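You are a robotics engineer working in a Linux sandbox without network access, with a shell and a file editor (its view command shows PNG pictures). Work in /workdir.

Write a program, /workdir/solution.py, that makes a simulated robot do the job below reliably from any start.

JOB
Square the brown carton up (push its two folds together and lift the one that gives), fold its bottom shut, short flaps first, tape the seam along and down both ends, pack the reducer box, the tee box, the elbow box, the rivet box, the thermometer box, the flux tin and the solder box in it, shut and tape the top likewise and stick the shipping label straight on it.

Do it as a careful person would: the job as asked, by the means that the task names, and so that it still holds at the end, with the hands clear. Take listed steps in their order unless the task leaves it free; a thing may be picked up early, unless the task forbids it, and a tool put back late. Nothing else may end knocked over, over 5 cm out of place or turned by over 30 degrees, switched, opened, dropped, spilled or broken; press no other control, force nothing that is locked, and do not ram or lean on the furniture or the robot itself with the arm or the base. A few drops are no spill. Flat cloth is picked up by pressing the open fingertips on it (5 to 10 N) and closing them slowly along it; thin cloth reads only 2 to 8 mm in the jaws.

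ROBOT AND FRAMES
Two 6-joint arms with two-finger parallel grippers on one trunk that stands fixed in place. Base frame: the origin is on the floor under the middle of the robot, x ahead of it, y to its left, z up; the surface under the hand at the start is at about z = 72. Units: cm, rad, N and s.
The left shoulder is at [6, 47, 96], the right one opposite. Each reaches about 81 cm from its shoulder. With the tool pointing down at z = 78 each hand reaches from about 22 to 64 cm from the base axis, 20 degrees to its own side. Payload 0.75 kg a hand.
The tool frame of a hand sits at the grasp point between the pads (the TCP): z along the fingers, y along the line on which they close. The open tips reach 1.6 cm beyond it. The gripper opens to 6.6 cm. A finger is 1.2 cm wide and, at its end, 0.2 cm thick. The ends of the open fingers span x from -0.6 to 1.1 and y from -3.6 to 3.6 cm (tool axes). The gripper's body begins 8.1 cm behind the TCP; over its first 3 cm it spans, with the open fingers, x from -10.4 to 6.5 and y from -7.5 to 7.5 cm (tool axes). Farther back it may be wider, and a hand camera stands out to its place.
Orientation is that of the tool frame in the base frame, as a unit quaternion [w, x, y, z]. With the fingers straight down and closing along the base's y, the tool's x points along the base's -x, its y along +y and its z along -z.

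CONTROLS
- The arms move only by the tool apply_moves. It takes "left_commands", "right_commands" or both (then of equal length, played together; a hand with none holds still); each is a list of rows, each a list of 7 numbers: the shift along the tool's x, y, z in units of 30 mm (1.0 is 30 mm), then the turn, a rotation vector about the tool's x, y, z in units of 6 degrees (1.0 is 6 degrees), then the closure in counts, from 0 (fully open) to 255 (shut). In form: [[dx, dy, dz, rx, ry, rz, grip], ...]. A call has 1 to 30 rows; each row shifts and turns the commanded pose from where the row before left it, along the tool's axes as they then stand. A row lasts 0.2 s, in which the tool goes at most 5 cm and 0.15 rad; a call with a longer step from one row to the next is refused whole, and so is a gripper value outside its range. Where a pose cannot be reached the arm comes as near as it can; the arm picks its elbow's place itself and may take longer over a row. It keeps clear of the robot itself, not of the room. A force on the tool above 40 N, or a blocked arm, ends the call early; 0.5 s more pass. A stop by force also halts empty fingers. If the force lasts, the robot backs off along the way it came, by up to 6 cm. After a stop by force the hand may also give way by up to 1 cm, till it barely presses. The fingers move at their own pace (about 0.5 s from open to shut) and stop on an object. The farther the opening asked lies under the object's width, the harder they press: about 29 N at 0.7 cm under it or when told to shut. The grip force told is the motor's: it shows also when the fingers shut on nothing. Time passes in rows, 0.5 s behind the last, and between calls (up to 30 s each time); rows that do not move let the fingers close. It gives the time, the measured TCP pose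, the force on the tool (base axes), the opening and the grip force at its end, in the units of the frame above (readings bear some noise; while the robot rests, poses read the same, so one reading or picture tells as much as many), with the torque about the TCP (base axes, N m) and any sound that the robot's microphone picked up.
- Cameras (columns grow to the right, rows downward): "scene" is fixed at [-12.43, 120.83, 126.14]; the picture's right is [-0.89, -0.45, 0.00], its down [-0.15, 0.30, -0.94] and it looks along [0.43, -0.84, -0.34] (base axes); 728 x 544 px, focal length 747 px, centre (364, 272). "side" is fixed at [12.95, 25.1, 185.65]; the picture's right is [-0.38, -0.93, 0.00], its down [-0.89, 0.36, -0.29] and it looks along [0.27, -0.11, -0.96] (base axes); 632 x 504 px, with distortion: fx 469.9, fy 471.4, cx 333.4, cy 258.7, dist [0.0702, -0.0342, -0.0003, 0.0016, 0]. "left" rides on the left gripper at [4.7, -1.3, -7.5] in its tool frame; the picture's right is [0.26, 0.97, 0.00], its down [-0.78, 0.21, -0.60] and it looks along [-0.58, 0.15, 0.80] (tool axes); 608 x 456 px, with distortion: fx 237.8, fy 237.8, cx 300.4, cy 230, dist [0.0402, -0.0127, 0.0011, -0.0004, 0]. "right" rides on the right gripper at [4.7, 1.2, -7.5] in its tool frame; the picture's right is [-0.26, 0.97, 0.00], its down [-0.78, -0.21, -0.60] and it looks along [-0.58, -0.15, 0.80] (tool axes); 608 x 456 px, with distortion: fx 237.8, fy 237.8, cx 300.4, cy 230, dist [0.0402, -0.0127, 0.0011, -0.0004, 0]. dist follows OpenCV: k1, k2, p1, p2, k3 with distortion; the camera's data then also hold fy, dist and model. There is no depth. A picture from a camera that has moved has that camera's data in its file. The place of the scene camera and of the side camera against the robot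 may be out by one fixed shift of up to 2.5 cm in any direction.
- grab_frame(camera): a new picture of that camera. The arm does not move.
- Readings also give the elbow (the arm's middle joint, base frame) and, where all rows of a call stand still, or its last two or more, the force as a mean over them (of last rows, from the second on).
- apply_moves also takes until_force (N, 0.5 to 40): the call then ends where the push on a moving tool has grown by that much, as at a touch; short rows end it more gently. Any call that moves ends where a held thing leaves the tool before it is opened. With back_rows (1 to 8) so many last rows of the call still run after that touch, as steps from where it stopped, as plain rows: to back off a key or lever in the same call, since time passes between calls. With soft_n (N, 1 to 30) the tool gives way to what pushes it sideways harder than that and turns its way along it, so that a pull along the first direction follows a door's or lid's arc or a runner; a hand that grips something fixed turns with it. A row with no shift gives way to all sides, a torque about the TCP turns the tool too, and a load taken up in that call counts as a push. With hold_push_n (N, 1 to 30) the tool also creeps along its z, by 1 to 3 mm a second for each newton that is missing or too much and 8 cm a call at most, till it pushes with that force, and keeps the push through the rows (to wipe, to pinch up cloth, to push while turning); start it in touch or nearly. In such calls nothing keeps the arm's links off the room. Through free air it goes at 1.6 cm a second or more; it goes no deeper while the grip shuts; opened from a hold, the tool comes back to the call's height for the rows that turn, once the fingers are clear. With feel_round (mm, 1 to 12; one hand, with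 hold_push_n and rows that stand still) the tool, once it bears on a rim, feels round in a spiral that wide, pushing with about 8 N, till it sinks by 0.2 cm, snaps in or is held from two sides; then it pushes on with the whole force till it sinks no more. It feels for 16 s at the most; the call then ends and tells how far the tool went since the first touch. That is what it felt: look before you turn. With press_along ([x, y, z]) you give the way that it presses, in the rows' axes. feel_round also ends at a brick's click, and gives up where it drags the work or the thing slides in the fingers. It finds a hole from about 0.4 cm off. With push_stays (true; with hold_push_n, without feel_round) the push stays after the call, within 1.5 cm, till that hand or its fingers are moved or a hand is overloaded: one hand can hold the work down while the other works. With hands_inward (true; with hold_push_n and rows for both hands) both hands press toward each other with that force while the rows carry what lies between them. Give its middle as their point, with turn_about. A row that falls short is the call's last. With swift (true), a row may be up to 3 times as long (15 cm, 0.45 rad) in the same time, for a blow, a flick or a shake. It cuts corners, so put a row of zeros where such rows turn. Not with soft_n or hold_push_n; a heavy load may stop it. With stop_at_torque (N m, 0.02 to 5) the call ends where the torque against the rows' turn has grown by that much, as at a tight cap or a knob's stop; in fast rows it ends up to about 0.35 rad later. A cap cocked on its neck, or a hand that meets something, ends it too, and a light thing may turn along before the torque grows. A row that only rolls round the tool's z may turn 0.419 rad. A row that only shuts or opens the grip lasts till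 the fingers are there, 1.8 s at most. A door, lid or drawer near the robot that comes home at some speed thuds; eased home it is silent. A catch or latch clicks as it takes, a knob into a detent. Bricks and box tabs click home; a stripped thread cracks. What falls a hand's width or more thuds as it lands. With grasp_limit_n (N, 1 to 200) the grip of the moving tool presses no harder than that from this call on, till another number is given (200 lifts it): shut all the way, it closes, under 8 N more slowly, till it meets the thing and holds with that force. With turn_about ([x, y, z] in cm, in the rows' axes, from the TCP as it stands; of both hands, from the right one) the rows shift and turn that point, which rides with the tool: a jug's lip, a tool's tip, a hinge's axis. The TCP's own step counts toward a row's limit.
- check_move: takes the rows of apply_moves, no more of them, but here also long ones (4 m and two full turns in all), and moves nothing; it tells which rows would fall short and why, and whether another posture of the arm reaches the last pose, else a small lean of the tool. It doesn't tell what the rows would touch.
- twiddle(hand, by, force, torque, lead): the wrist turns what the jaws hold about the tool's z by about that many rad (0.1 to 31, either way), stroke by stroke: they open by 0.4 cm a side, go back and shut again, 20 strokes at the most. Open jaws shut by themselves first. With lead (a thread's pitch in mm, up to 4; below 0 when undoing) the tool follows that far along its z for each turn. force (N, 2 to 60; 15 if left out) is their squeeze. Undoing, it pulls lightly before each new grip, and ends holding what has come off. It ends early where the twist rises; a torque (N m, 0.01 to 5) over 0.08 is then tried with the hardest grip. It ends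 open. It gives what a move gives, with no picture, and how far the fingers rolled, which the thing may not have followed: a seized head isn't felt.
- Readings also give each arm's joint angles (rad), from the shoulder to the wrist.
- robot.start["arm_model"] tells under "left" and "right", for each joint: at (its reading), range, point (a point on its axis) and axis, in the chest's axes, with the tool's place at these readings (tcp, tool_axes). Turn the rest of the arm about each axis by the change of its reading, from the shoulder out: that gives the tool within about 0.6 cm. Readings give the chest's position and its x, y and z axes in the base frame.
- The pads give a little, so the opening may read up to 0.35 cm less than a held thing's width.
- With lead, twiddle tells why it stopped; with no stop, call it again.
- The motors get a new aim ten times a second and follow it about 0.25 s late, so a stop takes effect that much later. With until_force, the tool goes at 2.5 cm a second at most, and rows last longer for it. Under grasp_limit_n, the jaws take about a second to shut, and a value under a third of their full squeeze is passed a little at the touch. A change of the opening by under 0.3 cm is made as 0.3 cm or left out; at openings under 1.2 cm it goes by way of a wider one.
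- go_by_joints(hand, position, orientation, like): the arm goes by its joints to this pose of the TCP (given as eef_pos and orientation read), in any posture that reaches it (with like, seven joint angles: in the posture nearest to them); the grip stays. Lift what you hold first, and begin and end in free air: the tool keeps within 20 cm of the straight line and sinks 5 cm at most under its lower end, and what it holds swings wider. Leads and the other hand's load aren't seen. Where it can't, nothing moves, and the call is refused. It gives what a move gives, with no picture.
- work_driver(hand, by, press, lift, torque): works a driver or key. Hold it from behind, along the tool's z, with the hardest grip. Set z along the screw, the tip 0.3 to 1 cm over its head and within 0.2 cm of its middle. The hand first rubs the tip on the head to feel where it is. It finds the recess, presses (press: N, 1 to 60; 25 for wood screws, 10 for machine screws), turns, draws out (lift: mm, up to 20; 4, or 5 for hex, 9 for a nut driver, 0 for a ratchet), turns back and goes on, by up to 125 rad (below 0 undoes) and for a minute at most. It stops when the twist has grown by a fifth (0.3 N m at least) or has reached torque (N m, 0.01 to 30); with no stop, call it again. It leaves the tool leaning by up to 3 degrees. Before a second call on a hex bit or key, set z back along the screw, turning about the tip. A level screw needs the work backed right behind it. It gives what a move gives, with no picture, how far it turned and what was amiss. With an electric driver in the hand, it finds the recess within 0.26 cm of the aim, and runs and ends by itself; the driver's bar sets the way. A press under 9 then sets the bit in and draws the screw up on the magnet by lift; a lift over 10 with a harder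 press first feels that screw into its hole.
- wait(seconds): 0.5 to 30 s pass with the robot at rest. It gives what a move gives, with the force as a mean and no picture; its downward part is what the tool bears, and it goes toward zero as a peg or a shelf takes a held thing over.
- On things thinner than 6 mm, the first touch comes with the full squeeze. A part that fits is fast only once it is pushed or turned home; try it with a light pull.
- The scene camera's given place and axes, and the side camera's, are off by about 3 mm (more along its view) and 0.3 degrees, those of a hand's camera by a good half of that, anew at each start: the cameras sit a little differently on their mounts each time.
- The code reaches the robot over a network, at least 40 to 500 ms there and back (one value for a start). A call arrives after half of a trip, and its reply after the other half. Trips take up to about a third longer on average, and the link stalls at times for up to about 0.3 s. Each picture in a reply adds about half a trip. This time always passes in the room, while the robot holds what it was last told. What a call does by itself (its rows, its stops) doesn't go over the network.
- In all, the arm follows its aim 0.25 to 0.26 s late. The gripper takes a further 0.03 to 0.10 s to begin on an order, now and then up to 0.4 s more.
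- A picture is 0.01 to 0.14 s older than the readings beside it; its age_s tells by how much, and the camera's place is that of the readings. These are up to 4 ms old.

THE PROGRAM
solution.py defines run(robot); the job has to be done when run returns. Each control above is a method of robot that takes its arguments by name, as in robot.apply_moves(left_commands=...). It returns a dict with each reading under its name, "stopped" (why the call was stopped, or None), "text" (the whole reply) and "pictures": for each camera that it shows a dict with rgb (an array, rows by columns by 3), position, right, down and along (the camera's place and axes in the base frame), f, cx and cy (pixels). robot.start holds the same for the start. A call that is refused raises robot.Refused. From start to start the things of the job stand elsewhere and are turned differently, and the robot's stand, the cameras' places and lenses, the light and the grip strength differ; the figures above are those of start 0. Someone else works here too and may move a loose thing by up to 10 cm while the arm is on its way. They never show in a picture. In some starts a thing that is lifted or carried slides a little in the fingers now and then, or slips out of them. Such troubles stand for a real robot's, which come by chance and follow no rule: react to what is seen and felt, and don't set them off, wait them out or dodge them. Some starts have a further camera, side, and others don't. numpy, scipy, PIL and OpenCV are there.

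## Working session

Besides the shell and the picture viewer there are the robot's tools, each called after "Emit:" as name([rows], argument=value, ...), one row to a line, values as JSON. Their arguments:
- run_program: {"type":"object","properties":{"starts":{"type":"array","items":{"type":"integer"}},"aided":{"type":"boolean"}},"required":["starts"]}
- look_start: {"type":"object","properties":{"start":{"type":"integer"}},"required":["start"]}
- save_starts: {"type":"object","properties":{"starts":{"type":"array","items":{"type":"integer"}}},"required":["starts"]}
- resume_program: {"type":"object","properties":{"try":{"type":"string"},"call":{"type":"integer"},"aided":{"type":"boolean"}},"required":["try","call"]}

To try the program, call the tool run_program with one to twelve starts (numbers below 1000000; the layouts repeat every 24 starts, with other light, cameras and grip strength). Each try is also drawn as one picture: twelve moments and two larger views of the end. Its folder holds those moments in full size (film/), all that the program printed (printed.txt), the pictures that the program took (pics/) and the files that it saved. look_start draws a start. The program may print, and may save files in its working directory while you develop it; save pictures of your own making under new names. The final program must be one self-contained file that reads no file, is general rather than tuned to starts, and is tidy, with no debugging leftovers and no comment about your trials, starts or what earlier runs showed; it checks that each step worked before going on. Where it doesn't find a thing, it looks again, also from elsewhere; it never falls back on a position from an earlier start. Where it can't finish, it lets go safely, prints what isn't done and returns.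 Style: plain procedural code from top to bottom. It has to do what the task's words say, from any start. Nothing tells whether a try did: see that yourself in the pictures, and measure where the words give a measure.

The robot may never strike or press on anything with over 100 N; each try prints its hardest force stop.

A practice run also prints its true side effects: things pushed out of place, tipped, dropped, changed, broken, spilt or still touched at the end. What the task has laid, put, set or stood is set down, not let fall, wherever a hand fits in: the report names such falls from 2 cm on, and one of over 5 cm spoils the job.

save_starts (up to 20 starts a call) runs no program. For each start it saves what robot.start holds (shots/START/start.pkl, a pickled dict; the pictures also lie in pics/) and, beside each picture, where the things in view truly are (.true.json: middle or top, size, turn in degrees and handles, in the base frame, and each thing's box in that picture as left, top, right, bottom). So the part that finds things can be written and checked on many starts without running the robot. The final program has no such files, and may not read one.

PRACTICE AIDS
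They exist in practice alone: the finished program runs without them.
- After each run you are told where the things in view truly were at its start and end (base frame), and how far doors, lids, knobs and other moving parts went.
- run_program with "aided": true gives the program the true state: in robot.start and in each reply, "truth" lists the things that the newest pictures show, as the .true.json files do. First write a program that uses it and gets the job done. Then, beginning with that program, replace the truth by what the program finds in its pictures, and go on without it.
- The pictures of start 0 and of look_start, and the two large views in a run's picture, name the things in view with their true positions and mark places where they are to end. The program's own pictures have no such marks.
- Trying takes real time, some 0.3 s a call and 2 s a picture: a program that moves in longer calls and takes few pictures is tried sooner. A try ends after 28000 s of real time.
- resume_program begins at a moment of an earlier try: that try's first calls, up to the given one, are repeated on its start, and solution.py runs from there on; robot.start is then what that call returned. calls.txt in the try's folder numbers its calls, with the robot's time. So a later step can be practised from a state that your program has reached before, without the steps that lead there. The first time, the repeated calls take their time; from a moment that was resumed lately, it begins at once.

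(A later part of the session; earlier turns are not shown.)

```bash
cd /workdir; cut -c1-170 runs/076_start5/log.txt | grep -v "^\[.*\(take_gun\|stand_back\|park\)" | sed -n 61,260p | grep -v "^\[.*\(roll_on_wall\).*tz[-0-9]*$" | grep -v "run_tape\|start_tape\|sight" | head -130
```

```text
roller [8.2 1.4 85 0.5 -12 ] [8.2 -0.4 1.8] lead [0.2 -0.2 0.9] twist -0.0 wall -0.3
roller [10.5 1.4 85 0.5 -12 ] [10.7 -0 1.7] lead [0 -0.1 0.9] twist -0.0 wall -0.0
PROBE twist 0.3 felt -0.0 pivot -3
TRUE roller [9.9 -0.5 1.4] model [10.7 -0 1.7]
[248 400] finish_tape:1865 r p[12.3 19.3 103.7] d[-0.4 -0.1 -0.7] a1 F[1 -9 -3] o2.18 tz35
roller [15.5 2 24 ] [15.8 0.1 2.2] lead [0 -0.2 0.9] twist -0.0 wall -0.1
roller [15.5 -0.4 24 ] [16 -0 0.1] lead [-0.3 -0.2 0.5] twist -0.0 wall 0.0
roller [13.5 -0.4 24 -2 ] [14.7 0.3 -2 ] lead [-0.3 -0.4 1.7] twist 1.7 wall 3.1
roller [13.5 -0.4 24 -3.6] [14.8 -0.1 -1.9] lead [-0.3 -0.4 2.9] twist 6.0 wall 3.5
roller [13.5 -0.4 24 -4.6] [14.9 -0.1 -1.6] lead [-0.3 -0.3 3.8] twist 11.7 wall 4.5
[253 407] roll_on_wall:1832 r p[14.6 18.4 103 ] d[-0.2 0.1 -1.9] a4 F[-4 3 -9] o2.59 tz111 heard: rip
roller [13.5 -0.4 24 -4.5] [15 -0.2 -0.5] lead [-0.3 -0.2 3.9] twist 15.7 wall 6.0
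PROBE twist 16.1 felt 15.7 pivot -3
TRUE roller [13.6 -0.8 -0.8] model [15 -0.2 -0.5]
[255 409] roll_on_wall:1832 r p[15.8 18 103 ] d[1.1 -0.2 -0.9] a1 F[1 2 -2] o2.62 tz40 heard: rip
roller [13.5 -1.4 24 -2.6] [12.3 -0.3 1.5] lead [-0.3 0.1 2.7] twist 16.6 wall 0.4
[256 411] roll_on_wall:1832 r p[16.5 17.5 102.2] d[1.9 -0.4 -0.5] a2 F[-0 1 -1] o2.59 tz26 heard: snap
roller [13.5 -1.4 24 -5.1] [10.9 -0.1 1.5] lead [-0.3 0.1 1.5] twist 15.7 wall -1.0
roller [13.5 -1.4 24 -7.6] [9 -0.1 1.3] lead [-0.3 0.2 0.3] twist 13.0 wall -1.7
TROUBLE tape the bottom seam the roller finds no hold on the end wall
[259] truth (array([39.1, 1.7, 85.6]), 150.0) back b=90 front b=90 left b=90 right b=90
[264 422] put_gun_back:1781 r p[11.9 19.3 102.5] d[-0.5 0 -2.7] a3 F[-1 0 -8] o2.30 tz31
[265 427] put_gun_back:1783 r p[43.3 -17.3 112.9] d[-0.1 -0.3 -0.3] a1 F[-5 -2 -4] o2.18 tz20
[266] GRIP true centre [5.9 -2 0.1] pivot -7 twist 1.1 seen centre [5.3 -1.8 -0 ] x [-7.5 0.6 0.4 1 ] seat [-4.5 0 0.5 0 ]
TRUE roller [-15.7 13.8 2.1] model [-16.1 13.8 2.6]
[267 430] put_gun_back:1785 r p[43.3 -27 91.1] d[-0.1 0.2 -0.1] a2 F[-5 1 -0] o2.18 tz41
[268 435] put_gun_back:1786 r p[35.9 -35.7 76.6] d[-0.1 0.1 -0.1] a1 F[1 1 2] o2.18 tz-9
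[269 436] put_gun_back:1788 r p[35.8 -35.8 76.4] d[-0.2 -0 -0.2] a1 F[1 0 2] o4.48 tz-3
[270 438] put_gun_back:1790 r p[35 -38.5 88.2] d[-0.2 -0.3 -0.2] a1 F[-0 0 -4] o4.48
[275 449] seam_is_taped:1899 r p[53.8 -16.3 92 ] d[-0.1 -0.1 -0.6] a1 F[-11 -6 -2] o6.56
[276 451] seam_is_taped:1900 l p[24.7 19.2 94.7] d[0.3 -0.1 0.1] a1 F[-1 0 2] o6.59
[277] SEEN seam_is_taped:1901 [39.5 1.4 149 ] [88 88 62 54] 0.53 moved [0.4 -0.1 1.6] err [0.4 -0.4 -1 ] z 85.6 back b=90 left b=90 left wall=88 right b=90
TAPE [[62 69 67 64 97 14 -1] [72 60 52 53 42 45 50]]
found gun [41.3 -33.2 2 ] 0.76 0.72
swing -30 0.35
found gun [41.2 -33.2 2.8] 0.71 0.56
gun err [-0.5 -0.1 -0.2]
roller [-16 2.5 105 ] [-15.7 0.1 2.4] lead [-0.2 -0.1 0.1] twist 0.0 wall 0.1
[297] GRIP true centre [4.6 -1.9 0 ] pivot -5 twist 0.9 seen centre [4.5 -1.8 -0.2] x [-4.5 0.6 -0.3 1.1] seat [-2.7 0 -0.4 0 ]
TRUE roller [-16 -2.2 2.7] model [-15.8 -0.8 2.7]
roller [-15.5 -4.5 114 ] [-15.5 -0.1 -4.5] lead [-0.3 -0 0.1] twist 0.0 wall 0.0
roller [-13.5 -4.5 114 2 ] [-13.1 -0 -5.5] lead [-0.3 -0 0.8] twist 0.0 wall -0.4
roller [-13.5 -4.5 114 4.5] [-12.9 -0 -5 ] lead [-0.3 0 1.2] twist 0.0 wall -1.8
roller [-13.5 -4.5 114 7 ] [-12.6 -0.2 -4.5] lead [-0.3 0.2 1.2] twist -0.0 wall -2.9
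roller [-13.5 -4.5 114 8.8] [-13.1 -0.2 -5.2] lead [-0.3 0.3 1.8] twist -4.7 wall -4.2
PROBE twist -5.0 felt -4.7 pivot -5
TRUE roller [-13.6 -0.9 -5.5] model [-13.1 -0.2 -5.2]
[305 491] roll_on_wall:1832 r p[58.9 -9.2 103.6] d[-1.3 1.8 -1.1] a2 F[5 -1 -9] o2.40 tz-74 heard: rip
roller [-13.5 -3.4 114 9 ] [-13.2 -0.2 -3.6] lead [-0.3 0.5 1.9] twist -9.9 wall -4.0
PROBE twist -9.7 felt -9.9 pivot -5
TRUE roller [-13.5 -0.9 -3.8] model [-13.2 -0.2 -3.6]
[307 492] roll_on_wall:1832 r p[58.8 -9.2 104.8] d[-1.3 2 -1.2] a2 F[5 -2 -9] o2.56 tz-89 heard: rip
roller [-13.5 -2.3 114 9.5] [-13.2 -0.1 -2.5] lead [-0.3 0.5 2.1] twist -14.8 wall -4.9
PROBE twist -14.9 felt -14.8 pivot -5
TRUE roller [-13.5 -0.8 -2.9] model [-13.2 -0.1 -2.5]
[309 494] roll_on_wall:1832 r p[59.1 -9.6 106.1] d[-1 1.5 -1.2] a2 F[7 -2 -9] o2.66 tz-103 heard: rip
roller [-13.5 -1.2 114 8.9] [-13.4 0.2 -1 ] lead [-0.3 0.4 2 ] twist -17.9 wall -5.8
PROBE twist -17.7 felt -17.9 pivot -5
TRUE roller [-13.5 -0.6 -1.4] model [-13.4 0.2 -1 ]
[311 495] roll_on_wall:1832 r p[58.4 -8.4 107.7] d[-1.7 2.7 -0.5] a5 F[4 1 -8] o2.18 tz-11 heard: rip
roller [-13.5 -0.1 114 7.3] [-5.7 -0.3 6.5] lead [-0.3 0.6 0.8] twist -0.0 wall 1.0
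TROUBLE tape the bottom seam the roller finds no hold on the end wall
[313] truth (array([38.9, 1.3, 85.6]), 150.0) back b=90 front b=90 left b=90 left wall=88
[318 507] put_gun_back:1783 r p[44.2 -17.5 112.4] d[0.1 -0.2 -0.1] a1 F[-6 -2 -5] o2.18 tz15 heard: snap
[319] GRIP true centre [5.6 -2.2 -0.1] pivot -4 twist -0.6 seen centre [5 -1.8 -0.2] x [-4.1 -0.5 0.2 1.1] seat [-2.4 -0 0.2 0 ]
[320 510] put_gun_back:1785 r p[42 -30.9 91.3] d[0.1 0 0.2] a2 F[-5 1 -1] o2.18 tz35
[321 515] put_gun_back:1786 r p[36.4 -35.5 76.8] d[-0 0.2 0.1] a0 F[2 -1 -0] o2.18 tz1
[322 516] put_gun_back:1788 r p[36.4 -35.6 76.7] d[-0 0 0.1] a0 F[-2 0 2] o4.48 tz6
[323 518] put_gun_back:1790 r p[35.9 -37.9 88.4] d[-0.2 0.2 -0.1] a0 F[-1 1 -4] o4.48
[328 529] seam_is_taped:1899 r p[54.9 -15.2 92.2] d[-0.1 0.1 -0.4] a1 F[-13 -6 -3] o6.56
[329 531] seam_is_taped:1900 l p[24.1 19.3 94.6] d[-0 0.3 -0 ] a0 F[-0 -0 3] o6.59
[330] SEEN seam_is_taped:1901 [39.8 1.1 149.3] [88 88 60 68] 0.51 moved [0.2 -0.9 -0.2] err [0.5 -0.4 0.3] z 85.6 left b=90 left wall=88 right b=90
TAPE [[60 67 65 63 96 13 -1] [67 74 60 56 46 48 55]]
found gun [41.2 -33.8 2.4] 0.78 0.71
swing -50 0.33
found gun [41.1 -33.9 2.8] 0.74 0.57
gun err [-0.5 -0.2 -0.2]
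roller [-16 2.5 105 ] [-15.9 0.2 2.2] lead [-0.1 -0.2 0.2] twist 0.0 wall -0.3
[350] GRIP true centre [4.7 -2 -0.1] pivot -4 twist 1.2 seen centre [4.5 -1.8 -0.2] x [-3 1.6 -0.2 0.8] seat [-1.8 0 -0.3 0 ]
TRUE roller [-16.2 -0.9 2.4] model [-16 -0.4 2.5]
roller [-15.5 -4.5 114 ] [-15.6 -0.1 -4.2] lead [-0 -0.1 0 ] twist 0.0 wall -0.0
roller [-13.5 -4.5 114 2 ] [-13 0 -5.4] lead [-0 -0.1 0.8] twist 0.0 wall -1.0
roller [-13.5 -4.5 114 4.5] [-12.8 -0.1 -4.7] lead [-0 -0.1 0.9] twist -0.0 wall -2.2
roller [-13.5 -4.5 114 7 ] [-12.4 -0.1 -4.6] lead [-0 -0 1] twist -0.0 wall -3.0
roller [-13.5 -4.5 114 8.6] [-12.7 -0.2 -5 ] lead [-0 0.1 1.4] twist -3.4 wall -4.1
PROBE twist -3.7 felt -3.4 pivot -5
TRUE roller [-13.3 -0.1 -5.3] model [-12.7 -0.2 -5 ]
roller [-13.5 -3.4 114 9 ] [-13.1 -0 -4.2] lead [-0 0.1 2.1] twist -9.0 wall -4.1
[359 572] roll_on_wall:1832 r p[58.2 -10.6 103.7] d[-1.2 1.8 -1.3] a2 F[4 -2 -11] o2.53 tz-87 heard: rip
roller [-13.5 -3.4 114 9.4] [-13.1 -0.1 -3.6] lead [-0 0.3 2.2] twist -13.9 wall -4.8
PROBE twist -14.1 felt -13.9 pivot -6
TRUE roller [-13.4 -0.3 -4 ] model [-13.1 -0.1 -3.6]
[361 573] roll_on_wall:1832 r p[58.3 -10.9 105.2] d[-1 1.6 -1.1] a2 F[6 -1 -10] o2.62 tz-104 heard: rip
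roller [-13.5 -2.3 114 8.9] [-13 0 -1.9] lead [-0 0.3 2 ] twist -16.6 wall -5.8
PROBE twist -17.3 felt -16.6 pivot -6
TRUE roller [-13.3 -0.4 -2.5] model [-13 0 -1.9]
[363 575] roll_on_wall:1832 r p[58.7 -11.4 106 ] d[-0.7 1.2 -1.1] a2 F[5 -1 -11] o2.66 tz-95 heard: rip
roller [-13.5 -1.2 114 7.2] [-13.2 0 -1 ] lead [-0 0.2 1.8] twist -17.9 wall -5.3
PROBE twist -17.3 felt -17.9 pivot -6
TRUE roller [-13.3 -0.2 -1.3] model [-13.2 0 -1 ]
roller [-13.5 -0.1 114 6.1] [-13.3 0.2 0.2] lead [-0 0.1 1.5] twist -17.9 wall -5.2
PROBE twist -17.8 felt -17.9 pivot -6
TRUE roller [-13.4 -0.2 -0.2] model [-13.3 0.2 0.2]
roller [-10.5 2.7 85 ] [-4.4 0.4 4.7] lead [-0 -0.2 1.5] twist -0.0 wall 0.3
[368] GRIP true centre [5.5 -2.1 -0.1] pivot -4 twist -0.0 seen centre [5.3 -1.8 -0.1] x [-5.8 -0.5 0.3 1.1] seat [-3.5 -0 0.4 0 ]
TRUE roller [-4.7 0.3 3.7] model [-4.2 0.7 4.1]
roller [-10.5 2.5 85 ] [-10.4 0.1 3.8] lead [-0.1 -0.3 0.5] twist -0.0 wall 0.4
roller [-10.5 2.5 85 ] [-10.3 -0 2 ] lead [-0.3 -0.3 0.9] twist -0.0 wall -0.1
roller [-10.5 1.4 85 0 -12 ] [-10.9 0.2 1.6] lead [-0.3 -0.4 0.9] twist -0.0 wall 0.5
roller [-7.2 1.4 85 0.5 -12 ] [-8.4 0.1 1.6] lead [0.6 -0.5 0.9] twist -0.0 wall -1.2
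roller [-3.2 1.4 85 0.5 -12 ] [-3.3 0 1.7] lead [0.7 -0.5 0.9] twist -0.0 wall -0.9
roller [2.8 1.4 85 0.5 -12 ] [3.1 -0.1 1.8] lead [0.5 -0.4 0.9] twist -0.0 wall -0.3
roller [7.8 1.4 85 0.5 -12 ] [7.7 -0.3 1.7] lead [0.5 -0.2 0.9] twist -0.0 wall -0.3
roller [10.1 1.4 85 0.5 -12 ] [10.1 0 1.8] lead [0.5 -0.2 0.9] twist -0.0 wall -0.3
PROBE twist 0.3 felt -0.0 pivot -3
TRUE roller [9.4 0.6 1.4] model [10.1 0 1.8]
[383 609] finish_tape:1865 r p[12.4 18.8 104.4] d[0 -0.1 -0 ] a1 F[2 -9 -4] o2.18 tz33
roller [15.5 2 24 ] [16 -0.2 2.6] lead [0.5 -0 0.9] twist -0.0 wall -0.3
roller [15.5 -0.4 24 ] [15.9 -0 0.4] lead [0.1 -0 0.2] twist -0.0 wall 0.2
roller [13.5 -0.4 24 -2 ] [14.7 0.3 -1.2] lead [0.1 -0.2 0.8] twist 0.0 wall 3.0
roller [13.5 -0.4 24 -3.7] [14.9 -0.2 -2.2] lead [0.1 -0.1 2 ] twist 4.7 wall 3.2
roller [13.5 -0.4 24 -5.1] [15.1 -0.1 -1.7] lead [0.1 -0 3.1] twist 10.8 wall 4.4
[388 616] roll_on_wall:1832 r p[14.6 17.3 103.2] d[0.5 -0.1 -0.9] a4 F[-4 4 -9] o2.62 tz110 heard: rip
roller [13.5 -0.4 24 -5.1] [15.2 0 -0.8] lead [0.1 -0 3.4] twist 16.6 wall 5.8
PROBE twist 16.7 felt 16.6 pivot -3
TRUE roller [13.7 0.2 -1.2] model [15.2 0 -0.8]
[390 617] roll_on_wall:1832 r p[16.2 17.1 103.3] d[2.1 -0.3 -0.1] a2 F[1 1 -1] o2.62 tz44 heard: snap
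roller [13.5 -1.4 24 -3.4] [11.7 -0.5 2 ] lead [0.1 0.3 2.2] twist 16.6 wall 0.8
roller [13.5 -1.4 24 -5.9] [10.4 -0.1 1.6] lead [0.1 0.4 1 ] twist 15.7 wall -1.8
TROUBLE tape the bottom seam the roller finds no hold on the end wall
```

```bash
cd /workdir; for s in 16 11 5; do echo == $s; grep -h -A12 -E "fold_far_flap" runs/072_start$s/log.txt | grep -E "fold_far|truth|SEEN fold_first" | tail -10 | cut -c1-200; done
```

```text
== 16
[227 404] fold_far_flap:1585 r p[38.9 -10.2 92 ] d[0.2 -0.1 0.1] a0 F[4 5 -2] o1.31
SINGULAR fold_far_flap:1588 right 0.09
[228 407] fold_far_flap:1588 r p[38 -22.9 102.6] d[0 -0.2 -0.3] a0 F[1 0 -5] o3.98
[229] truth (array([30.2, -4.4, 85.7]), 101.0) back b=57 left b=86 left wall=88 right b=89
[230 410] fold_far_flap:1590 l p[29.7 4.2 92.3] d[0.1 0.1 0.3] a0 F[1 0 10] o0.00
SINGULAR fold_far_flap:1592 left 0.05
[231 412] fold_far_flap:1592 l p[32 4.8 98.2] d[-0.1 0.1 -3.2] a1 F[-1 -2 -2] o0.00 SHORT left row 7 (row 7: the arm can't take that pose from this posture; short by 0.6 cm and 0.0 rad)
SINGULAR fold_far_flap:1593 left 0.01
[232 414] fold_far_flap:1593 l p[32 12.9 102.9] d[-0 0.1 0.7] a2 F[3 -4 -0] o0.00
[233] SEEN fold_first_flaps:1603 [28.5 -4.4 102.3] [85 85 42 0] 0.59 moved [-1.4 0.2 -1.4] err [-0.4 -0 -1.7] z 85.6 back b=43 left b=84 left wall=88 right b=89
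== 11
[272] truth (array([29.4, -4.8, 85.4]), 101.0) back b=55 left b=86 left wall=88 right b=94
LIMIT fold_far_flap:1590 left joint 6 -0.10
SINGULAR fold_far_flap:1590 left 0.06
[273 469] fold_far_flap:1590 l p[29.8 4.2 92.2] d[-0.1 0.2 0.2] a3 F[0 0 20] o0.00
LIMIT fold_far_flap:1592 left joint 6 -0.01
SINGULAR fold_far_flap:1592 left 0.02
[274 472] fold_far_flap:1592 l p[33.2 5.3 98.7] d[0.8 0.9 -2.7] a4 F[0 -1 -3] o0.00 SHORT left row 8 (row 8: the arm can't take that pose from this posture; short by 0.8 cm and 0.017 rad)
SINGULAR fold_far_flap:1593 left 0.04
[275 473] fold_far_flap:1593 l p[33.2 13.2 103.4] d[-0 -0.1 0.8] a1 F[2 -4 -1] o0.00
[276] SEEN fold_first_flaps:1603 [28.6 -4.7 102.5] [85 85 46 0] 0.66 moved [-0.9 -0.1 3.6] err [-0.1 0.1 -0.5] z 85.4 back b=45 left b=85 left wall=88 right b=89
== 5
[178 282] fold_far_flap:1582 l p[43.6 6.9 101 ] d[-0.1 -0.3 -0.2] a0 F[1 0 2] o0.00
[179 284] fold_far_flap:1583 l p[43.4 7.1 96.8] d[0.1 -0 0.1] a0 F[1 -0 9] o0.00
[181] truth (array([39.6, -1.1, 85.6]), 88.0) back b=52 left b=87 left wall=89 right b=93
[182 286] fold_far_flap:1585 r p[46 -8.7 91.7] d[0.1 0.2 -0.2] a0 F[2 2 -1] o1.34
[183 289] fold_far_flap:1588 r p[41.6 -20.5 102.7] d[0.1 0.2 -0.1] a0 F[1 -0 -4] o4.06
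[184] truth (array([39 , -0.8, 85.6]), 88.0) back b=54 left b=86 left wall=88 right b=94
[185 292] fold_far_flap:1590 l p[42 7.2 92.6] d[0.5 -0 0.6] a1 F[1 -1 12] o0.00
[186 294] fold_far_flap:1592 l p[44 7.2 101.2] d[0.1 0.1 -0.2] a1 F[1 -0 -4] o0.00
[187 296] fold_far_flap:1593 l p[43.8 15.1 105.3] d[-0.1 -0 -0.1] a0 F[6 -4 -1] o0.00
[188] SEEN fold_first_flaps:1603 [38.5 -1 87.3] [85 85 46 0] 0.67 moved [-0.6 0.1 0.8] err [0.3 -0.2 -0.7] z 85.6 back b=44 left b=84 left wall=88 right b=89
```

```bash
cd /workdir; for s in 16 11; do echo == $s; sed -n '/CHECKPOINT 2/,/CHECKPOINT 4/p' runs/072_start$s/log.txt | grep -E "SEEN|truth|TROUBLE|tipped|CHECK|fold_far" | cut -c1-190; done
```

```text
== 16
CHECKPOINT 2 stand it on its top call 128 cpu 26
[133] SEEN carry_round:1450 [46.1 6 90 ] [55 0 0 0] 0.84 moved [0 -0.3 0.6] err [-0.1 -0.7 -0 ] z 80.9 left b=54 left wall=86
tipped? [0.3, 0.48]
[139] SEEN has_tipped:1466 [39.1 -1.5 88.4] [52 0 0 0] 0.48 moved [0 0 0] err [0.6 -0.3 -3.6] z 85.6 left b=54 left wall=87
CHECKPOINT 3 fold the short bottom flaps and the far one call 138 cpu 28
[146] SEEN fold_short_flaps:1551 [38.7 -1.4 89.4] [52 0 0 0] 0.38 moved [-0.4 0.1 1 ] err [0.2 -0.2 -2.6] z 85.6 left b=54 left wall=87
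[151] SEEN fold_short_flaps:1565 [38.4 -1.5 90.4] [90 56 0 0] 0.44 moved [-0.4 -0.1 1 ] err [-0.1 -0.1 -1.6] z 85.6 left b=93 left wall=88 right b=55
[152 260] fold_far_flap:1572 r p[46.8 -9 96 ] d[0.1 -0.1 -0.1] a0 F[-7 -6 -2] o3.97
[153 262] fold_far_flap:1575 r p[46.7 -8.7 92.5] d[0 0.2 0.5] a0 F[2 1 12] o2.59
[154 263] fold_far_flap:1576 r p[47.2 -8.8 92.5] d[0.1 0.1 0.5] a0 F[-8 -7 8] o0.29
[155 266] fold_far_flap:1578 r p[45.9 -8.3 92 ] d[-0.1 0.6 0.4] a1 F[-1 1 8] o0.32
[156 268] fold_far_flap:1581 l p[36.8 8.7 102.1] d[-0.1 -0.2 -0.2] a0 F[-0 -0 -3] o6.59
[157 271] fold_far_flap:1582 l p[42.2 6.8 101.3] d[-0.2 -0.1 0.1] a0 F[1 0 2] o0.00
[158 274] fold_far_flap:1583 l p[42 6.9 96.9] d[-0 -0.1 0.1] a0 F[-2 3 11] o0.00
[160] truth (array([38.9, -1.4, 85.6]), 91.0) back b=52 left b=87 left wall=89 right b=89
[161 276] fold_far_flap:1585 r p[45.6 -8.6 92 ] d[-0.1 0.2 0.1] a0 F[4 5 -3] o1.34
[162 280] fold_far_flap:1588 r p[41.9 -20.9 102.7] d[-0.2 -0 -0.1] a1 F[2 -1 -4] o4.02
[163] truth (array([38.5, -1.3, 85.6]), 90.0) back b=55 left b=86 left wall=88 right b=89
[164 282] fold_far_flap:1590 l p[41.2 7.2 93.1] d[1 0.3 1.1] a2 F[2 2 15] o0.00
[165 285] fold_far_flap:1592 l p[42.5 6.9 101 ] d[-0.1 -0.1 -0.4] a1 F[0 -1 -4] o0.00
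[166 286] fold_far_flap:1593 l p[42.8 14.8 105.3] d[0.2 -0.1 -0.1] a0 F[5 -3 -0] o0.00
[167] SEEN fold_first_flaps:1603 [33.5 -2 96.9] [85 85 32 0] 0.59 moved [-4.9 -0.5 6.5] err [-0.1 0 -1.1] z 85.6 back b=32 left b=82 left wall=88 right b=89
TROUBLE fold the short bottom flaps and the far one the far flap does not stay over the short ones
[169] truth (array([33.6, -2 , 85.6]), 98.0) back b=32 left b=82 left wall=88 right b=89
[174] SEEN fold_first_flaps:1599 [33.5 -2.1 96.5] [80 92 32 0] 0.64 moved [0 -0.1 -0.4] err [-0.1 -0.1 -1.5] z 85.6 left wall=88 right b=89
[177] SEEN fold_short_flaps:1551 [33.5 -2 96.9] [80 92 32 0] 0.50 moved [0 0.1 0.4] err [-0.1 0 -1.1] z 85.6 back b=32 left b=82 left wall=88 right b=89
[182] SEEN fold_short_flaps:1565 [34 -3.4 97.5] [90 86 32 0] 0.47 moved [0.5 -1.4 0.6] err [-0.3 0.1 -0.5] z 85.6 back b=32 left b=96 left wall=88 right b=88
[183 321] fold_far_flap:1572 r p[42.7 -9.5 96 ] d[-0.5 0.2 -0.2] a0 F[-8 -7 -1] o3.98
[184 322] fold_far_flap:1574 r p[43 -9.4 96 ] d[-0.2 0.2 -0.2] a1 F[-8 -7 -1] o3.98
[185 323] fold_far_flap:1574 r p[43.2 -9.6 96.2] d[0 0.1 0.1] a0 F[-4 -1 -4] o3.98
[186 324] fold_far_flap:1575 r p[43.5 -9.7 92.3] d[0.3 -0 0.4] a0 F[-1 -1 11] o2.58
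[187 326] fold_far_flap:1576 r p[44.1 -9.6 92.4] d[0.5 -0 0.5] a2 F[-5 -5 7] o0.35
[188 329] fold_far_flap:1578 r p[42.7 -9.5 92 ] d[0.2 0.2 0.4] a1 F[-1 1 10] o0.29
[189 331] fold_far_flap:1581 l p[31.3 6.7 101.7] d[0.1 0 -0.6] a1 F[1 -1 -4] o6.59
[190 334] fold_far_flap:1582 l p[36.9 5.7 100.9] d[-0 0.1 -0.3] a1 F[-0 0 2] o0.00
[191 336] fold_far_flap:1583 l p[36.7 5.6 96.5] d[0.2 0.1 -0.2] a1 F[0 0 6] o0.00
[193] truth (array([34.5, -3.5, 85.6]), 99.0) back b=52 left b=86 left wall=88 right b=92
[194 338] fold_far_flap:1585 r p[42.5 -9.8 92.2] d[0.4 -0 0.3] a1 F[4 3 -0] o1.31
[195 343] fold_far_flap:1588 r p[40.4 -22.3 103.1] d[0.3 -0.1 0.2] a1 F[1 0 -3] o4.02
[196] truth (array([34 , -3.5, 85.7]), 98.0) back b=54 left b=86 left wall=88 right b=89
[197 346] fold_far_flap:1590 l p[36.1 5.8 93 ] d[1.4 0.5 1 ] a2 F[3 2 14] o0.00
[198 348] fold_far_flap:1592 l p[37.3 5.4 101.2] d[0.1 -0.2 -0.2] a1 F[0 -2 -3] o0.00
[199 349] fold_far_flap:1593 l p[37.3 13.7 105.4] d[0.2 0.1 -0 ] a1 F[4 -4 -1] o0.00
[200] SEEN fold_first_flaps:1603 [30 -4.2 102.5] [85 85 32 0] 0.56 moved [-4 -0.9 4.9] err [-0.3 0 -2.5] z 85.6 back b=33 left b=82 left wall=88 right b=89
TROUBLE fold the short bottom flaps and the far one the far flap does not stay over the short ones
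[202] truth (array([30.2, -4.2, 85.6]), 105.0) back b=33 left b=82 left wall=88 right b=89
[207] SEEN fold_first_flaps:1599 [29.8 -4.3 102.7] [76 92 32 0] 0.59 moved [-0.2 -0.1 0.2] err [-0.5 -0.1 -2.3] z 85.6 right b=89
[210] SEEN fold_short_flaps:1551 [29.9 -4.3 102.7] [76 92 32 0] 0.47 moved [0.1 0 0 ] err [-0.4 -0.1 -2.3] z 85.6 back b=33 left b=82 left wall=88 right b=89
[215] SEEN fold_short_flaps:1565 [29.9 -4.6 103.7] [90 92 32 0] 0.40 moved [0 -0.2 1 ] err [-0.6 -0 -1.3] z 85.6 back b=33 left b=95 left wall=88 right b=91
[216 385] fold_far_flap:1572 r p[39.3 -9.8 96.2] d[-0.4 0.1 0.1] a0 F[-7 -6 -0] o3.98
[217 386] fold_far_flap:1574 r p[39.5 -9.7 96.1] d[-0.2 0.1 -0 ] a0 F[-6 -5 -1] o3.98
[218 388] fold_far_flap:1574 r p[39.6 -9.7 96.1] d[-0.1 0.1 -0.1] a0 F[-7 -6 -1] o3.98
[219 389] fold_far_flap:1575 r p[40 -10 92] d[0.4 -0.1 0.1] a1 F[0 2 15] o2.62
[220 391] fold_far_flap:1576 r p[40.6 -9.9 92.4] d[0.5 -0.1 0.5] a1 F[-6 -5 11] o0.34
[221 394] fold_far_flap:1578 r p[39.2 -10 92.1] d[0.2 0 0.5] a1 F[2 1 9] o0.27
[222 396] fold_far_flap:1581 l p[26.2 5.3 102 ] d[0.2 0.1 -0.3] a0 F[1 -1 -3] o6.59
SINGULAR fold_far_flap:1582 left 0.09
[223 399] fold_far_flap:1582 l p[31.9 4.7 100.8] d[0 0.1 -0.4] a1 F[0 -1 0] o0.00
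SINGULAR fold_far_flap:1583 left 0.06
[224 402] fold_far_flap:1583 l p[31.6 4.7 96.8] d[0.1 0.2 0 ] a1 F[3 -1 8] o0.00
[226] truth (array([30.6, -4.4, 85.6]), 103.0) back b=53 left b=86 left wall=88 right b=89
[227 404] fold_far_flap:1585 r p[38.9 -10.2 92 ] d[0.2 -0.1 0.1] a0 F[4 5 -2] o1.31
SINGULAR fold_far_flap:1588 right 0.09
[228 407] fold_far_flap:1588 r p[38 -22.9 102.6] d[0 -0.2 -0.3] a0 F[1 0 -5] o3.98
[229] truth (array([30.2, -4.4, 85.7]), 101.0) back b=57 left b=86 left wall=88 right b=89
[230 410] fold_far_flap:1590 l p[29.7 4.2 92.3] d[0.1 0.1 0.3] a0 F[1 0 10] o0.00
SINGULAR fold_far_flap:1592 left 0.05
[231 412] fold_far_flap:1592 l p[32 4.8 98.2] d[-0.1 0.1 -3.2] a1 F[-1 -2 -2] o0.00 SHORT left row 7 (row 7: the arm can't take that pose from this posture; short by 0.6 cm and 0.0 rad)
SINGULAR fold_far_flap:1593 left 0.01
[232 414] fold_far_flap:1593 l p[32 12.9 102.9] d[-0 0.1 0.7] a2 F[3 -4 -0] o0.00
[233] SEEN fold_first_flaps:1603 [28.5 -4.4 102.3] [85 85 42 0] 0.59 moved [-1.4 0.2 -1.4] err [-0.4 -0 -1.7] z 85.6 back b=43 left b=84 left wall=88 right b=89
CHECKPOINT 4 fold the near bottom flap call 232 cpu 43
== 11
CHECKPOINT 2 stand it on its top call 169 cpu 36
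[174] SEEN carry_round:1450 [41.8 -2.5 86.8] [55 0 0 0] 0.99 moved [0 -0.7 0.2] err [0.6 -0.4 -0.2] z 80.9 left b=60 left wall=87
tipped? [0.69, 0.83]
[180] SEEN has_tipped:1466 [38.2 -0.9 90.2] [60 0 0 0] 0.83 moved [0 0 0] err [0 0.3 -1.8] z 85.6 left b=60 left wall=87
CHECKPOINT 3 fold the short bottom flaps and the far one call 179 cpu 38
[187] SEEN fold_short_flaps:1551 [38.3 -0.9 89.4] [60 0 0 0] 0.73 moved [0.1 0 -0.8] err [0.1 0.3 -2.6] z 85.6 left b=60 left wall=87
[192] SEEN fold_short_flaps:1565 [37.9 -0.5 90.4] [90 54 0 0] 0.66 moved [-0.4 0.4 1 ] err [-0.4 0.2 -1.6] z 85.6 left b=93 left wall=88 right b=53
[193 322] fold_far_flap:1572 r p[46.1 -8.1 95.9] d[-0.1 -0.2 -0.2] a0 F[-8 -6 -2] o3.96
[194 323] fold_far_flap:1574 r p[46.3 -8 96.1] d[0.1 -0.1 -0.1] a0 F[-9 -7 -3] o3.96
[195 325] fold_far_flap:1575 r p[46.4 -7.6 92.2] d[0.1 0.3 0.3] a0 F[4 2 14] o2.59
[196 326] fold_far_flap:1576 r p[46.8 -7.7 92.3] d[0.1 0.1 0.3] a0 F[-7 -6 6] o0.32
[197 330] fold_far_flap:1578 r p[45.5 -7.5 91.6] d[-0 0.4 0 ] a1 F[0 1 7] o0.32
[198 331] fold_far_flap:1581 l p[36.5 9.9 101.9] d[0.1 0 -0.4] a1 F[0 -1 -3] o6.61
[199 334] fold_far_flap:1582 l p[41.9 8 101 ] d[-0 0 -0.1] a0 F[-0 -0 3] o0.00
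[200 336] fold_far_flap:1583 l p[41.7 8.1 96.8] d[0.2 0.1 0 ] a0 F[0 1 9] o0.00
[202] truth (array([38.1, -0.8, 85.6]), 91.0) back b=52 left b=86 left wall=88 right b=94
[203 338] fold_far_flap:1585 r p[45.3 -7.7 92.1] d[0.1 0.2 0.1] a1 F[2 1 -1] o1.33
[204 342] fold_far_flap:1588 r p[41.7 -19.7 102.8] d[0.1 0.2 -0 ] a0 F[-1 0 -4] o3.96
[205] truth (array([37.8, -0.8, 85.6]), 91.0) back b=55 left b=86 left wall=88 right b=89
[206 345] fold_far_flap:1590 l p[40.7 8.3 93.1] d[1 0.3 1.1] a2 F[1 2 15] o0.00
[207 347] fold_far_flap:1592 l p[42.2 8 101.1] d[0 -0 -0.3] a0 F[1 -1 -4] o0.00
[208 349] fold_far_flap:1593 l p[42.4 16.1 105.2] d[0.2 0.1 -0.2] a0 F[5 -3 -1] o0.00
[209] SEEN fold_first_flaps:1603 [33.3 -1 97.9] [85 85 34 0] 0.70 moved [-4.6 -0.5 7.5] err [0.4 0.3 -0.1] z 85.6 back b=31 left b=82 left wall=88 right b=89
TROUBLE fold the short bottom flaps and the far one the far flap does not stay over the short ones
[211] truth (array([32.9, -1.4, 85.6]), 98.0) back b=31 left b=82 left wall=88 right b=89
[216] SEEN fold_first_flaps:1599 [33.3 -1 97.9] [90 90 34 0] 0.72 moved [0 0 0] err [0.4 0.3 -0.1] z 85.6 left wall=88 right b=89
[219] SEEN fold_short_flaps:1551 [33.3 -1.1 97.9] [90 90 34 0] 0.71 moved [0 -0.1 0 ] err [0.4 0.2 -0.1] z 85.6 back b=31 left b=82 left wall=88 right b=89
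[224] SEEN fold_short_flaps:1565 [33.8 -2.5 97.9] [90 90 34 0] 0.62 moved [0.5 -1.4 0 ] err [0.3 0.2 -0.1] z 85.6 back b=31 left b=95 left wall=88 right b=89
[225 381] fold_far_flap:1572 r p[42.9 -8.7 96 ] d[-0.2 -0.1 -0.2] a0 F[-8 -5 -2] o4.00
[226 382] fold_far_flap:1574 r p[43 -8.7 96 ] d[-0.1 -0 -0.2] a1 F[-8 -7 -3] o4.00
[227 384] fold_far_flap:1575 r p[43.3 -8.7 92 ] d[0.3 -0.1 0.1] a1 F[3 2 11] o2.63
[228 385] fold_far_flap:1576 r p[43.8 -8.8 92.2] d[0.4 -0.2 0.3] a2 F[-4 -3 6] o0.34
[229 389] fold_far_flap:1578 r p[42.4 -8.7 91.7] d[0 0 0.1] a0 F[-0 1 8] o0.31
[230 390] fold_far_flap:1581 l p[30.8 7.6 102 ] d[-0.1 0 -0.3] a0 F[0 -1 -4] o6.61
[231 394] fold_far_flap:1582 l p[36.6 6.7 101.2] d[-0 0.2 -0 ] a1 F[1 -0 2] o0.00
[232 396] fold_far_flap:1583 l p[36.5 6.5 96.6] d[0.2 0.1 -0.1] a1 F[-1 1 7] o0.00
[234] truth (array([33.8, -2.4, 85.6]), 99.0) back b=53 left b=87 left wall=89 right b=93
[235 397] fold_far_flap:1585 r p[42.2 -8.8 92 ] d[0.2 -0 0.1] a1 F[2 1 -1] o1.33
[236 401] fold_far_flap:1588 r p[40.1 -21.4 102.7] d[0.1 -0.1 -0.1] a0 F[-1 1 -3] o4.00
[237] truth (array([33.4, -2.2, 85.7]), 99.0) back b=56 left b=86 left wall=88 right b=89
[238 404] fold_far_flap:1590 l p[35.6 6.4 93.1] d[1.1 0.2 1.2] a2 F[2 0 15] o0.00
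[239 406] fold_far_flap:1592 l p[36.9 6.5 101 ] d[-0 0 -0.4] a1 F[-0 -2 -2] o0.00
[240 408] fold_far_flap:1593 l p[37 14.5 105.2] d[0.1 -0.1 -0.2] a0 F[5 -5 -0] o0.00
[241] SEEN fold_first_flaps:1603 [29 -2.6 99.3] [85 85 30 0] 0.67 moved [-4.9 -0.1 1.4] err [-0.1 0.2 0.3] z 85.4 back b=29 left b=81 left wall=88 right b=89
TROUBLE fold the short bottom flaps and the far one the far flap does not stay over the short ones
[243] truth (array([29.1, -2.8, 85.4]), 99.0) back b=29 left b=81 left wall=88 right b=89
[248] SEEN fold_first_flaps:1599 [29 -2.7 99.3] [2 88 30 0] 0.67 moved [0 -0.1 0 ] err [-0.1 0.1 0.3] z 85.45 left wall=88 right b=89
[251] SEEN fold_short_flaps:1551 [28.9 -2.7 98.9] [2 88 30 0] 0.67 moved [-0.1 0 -0.4] err [-0.2 0.1 -0.1] z 85.45 back b=29 left b=81 left wall=88 right b=89
[258] SEEN fold_short_flaps:1565 [29.5 -4.6 98.9] [90 94 30 0] 0.62 moved [0.6 -1.9 0 ] err [-0.1 0.2 -0.1] z 85.4 back b=28 left b=92 left wall=88 right b=88
[259 445] fold_far_flap:1572 r p[38.5 -10.6 95.9] d[-0.3 0.1 -0.2] a1 F[-7 -6 -1] o4.00
[260 446] fold_far_flap:1574 r p[38.7 -10.5 96 ] d[-0.2 0.1 -0.2] a0 F[-6 -4 -2] o4.00
[261 447] fold_far_flap:1574 r p[38.8 -10.6 96.1] d[-0.1 0.1 -0.1] a0 F[-1 -1 -4] o4.00
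[262 449] fold_far_flap:1575 r p[39.4 -10.9 92.1] d[0.5 -0.3 0.1] a1 F[1 -0 8] o2.57
[263 450] fold_far_flap:1576 r p[39.8 -10.9 92.2] d[0.6 -0.3 0.3] a1 F[-5 -6 7] o0.32
[264 454] fold_far_flap:1578 r p[38.4 -10.9 91.6] d[0.3 -0.1 0 ] a1 F[-0 -2 5] o0.31
[265 455] fold_far_flap:1581 l p[26.3 5.4 102 ] d[-0.2 -0 -0.3] a1 F[0 -2 -3] o6.55
SINGULAR fold_far_flap:1582 left 0.05
[266 459] fold_far_flap:1582 l p[32.5 4.7 100.7] d[0.3 0.4 -0.5] a2 F[-0 0 1] o0.00
SINGULAR fold_far_flap:1583 left 0.01
[267 461] fold_far_flap:1583 l p[31.5 4.9 96.3] d[-0.4 0.6 -0.4] a4 F[-2 -1 16] o0.00
[269] truth (array([30.2, -4.6, 85.4]), 99.0) back b=56 left b=86 left wall=88 right b=91
[270 463] fold_far_flap:1585 r p[38 -11 91.8] d[0.2 -0.2 -0.2] a0 F[0 2 -3] o1.42
[271 467] fold_far_flap:1588 r p[36.2 -23.5 103 ] d[0.2 -0.2 0.2] a1 F[1 -0 -4] o4.00
[272] truth (array([29.4, -4.8, 85.4]), 101.0) back b=55 left b=86 left wall=88 right b=94
LIMIT fold_far_flap:1590 left joint 6 -0.10
SINGULAR fold_far_flap:1590 left 0.06
[273 469] fold_far_flap:1590 l p[29.8 4.2 92.2] d[-0.1 0.2 0.2] a3 F[0 0 20] o0.00
LIMIT fold_far_flap:1592 left joint 6 -0.01
SINGULAR fold_far_flap:1592 left 0.02
[274 472] fold_far_flap:1592 l p[33.2 5.3 98.7] d[0.8 0.9 -2.7] a4 F[0 -1 -3] o0.00 SHORT left row 8 (row 8: the arm can't take that pose from this posture; short by 0.8 cm and 0.017 rad)
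SINGULAR fold_far_flap:1593 left 0.04
[275 473] fold_far_flap:1593 l p[33.2 13.2 103.4] d[-0 -0.1 0.8] a1 F[2 -4 -1] o0.00
[276] SEEN fold_first_flaps:1603 [28.6 -4.7 102.5] [85 85 46 0] 0.66 moved [-0.9 -0.1 3.6] err [-0.1 0.1 -0.5] z 85.4 back b=45 left b=85 left wall=88 right b=89
CHECKPOINT 4 fold the near bottom flap call 275 cpu 50
```

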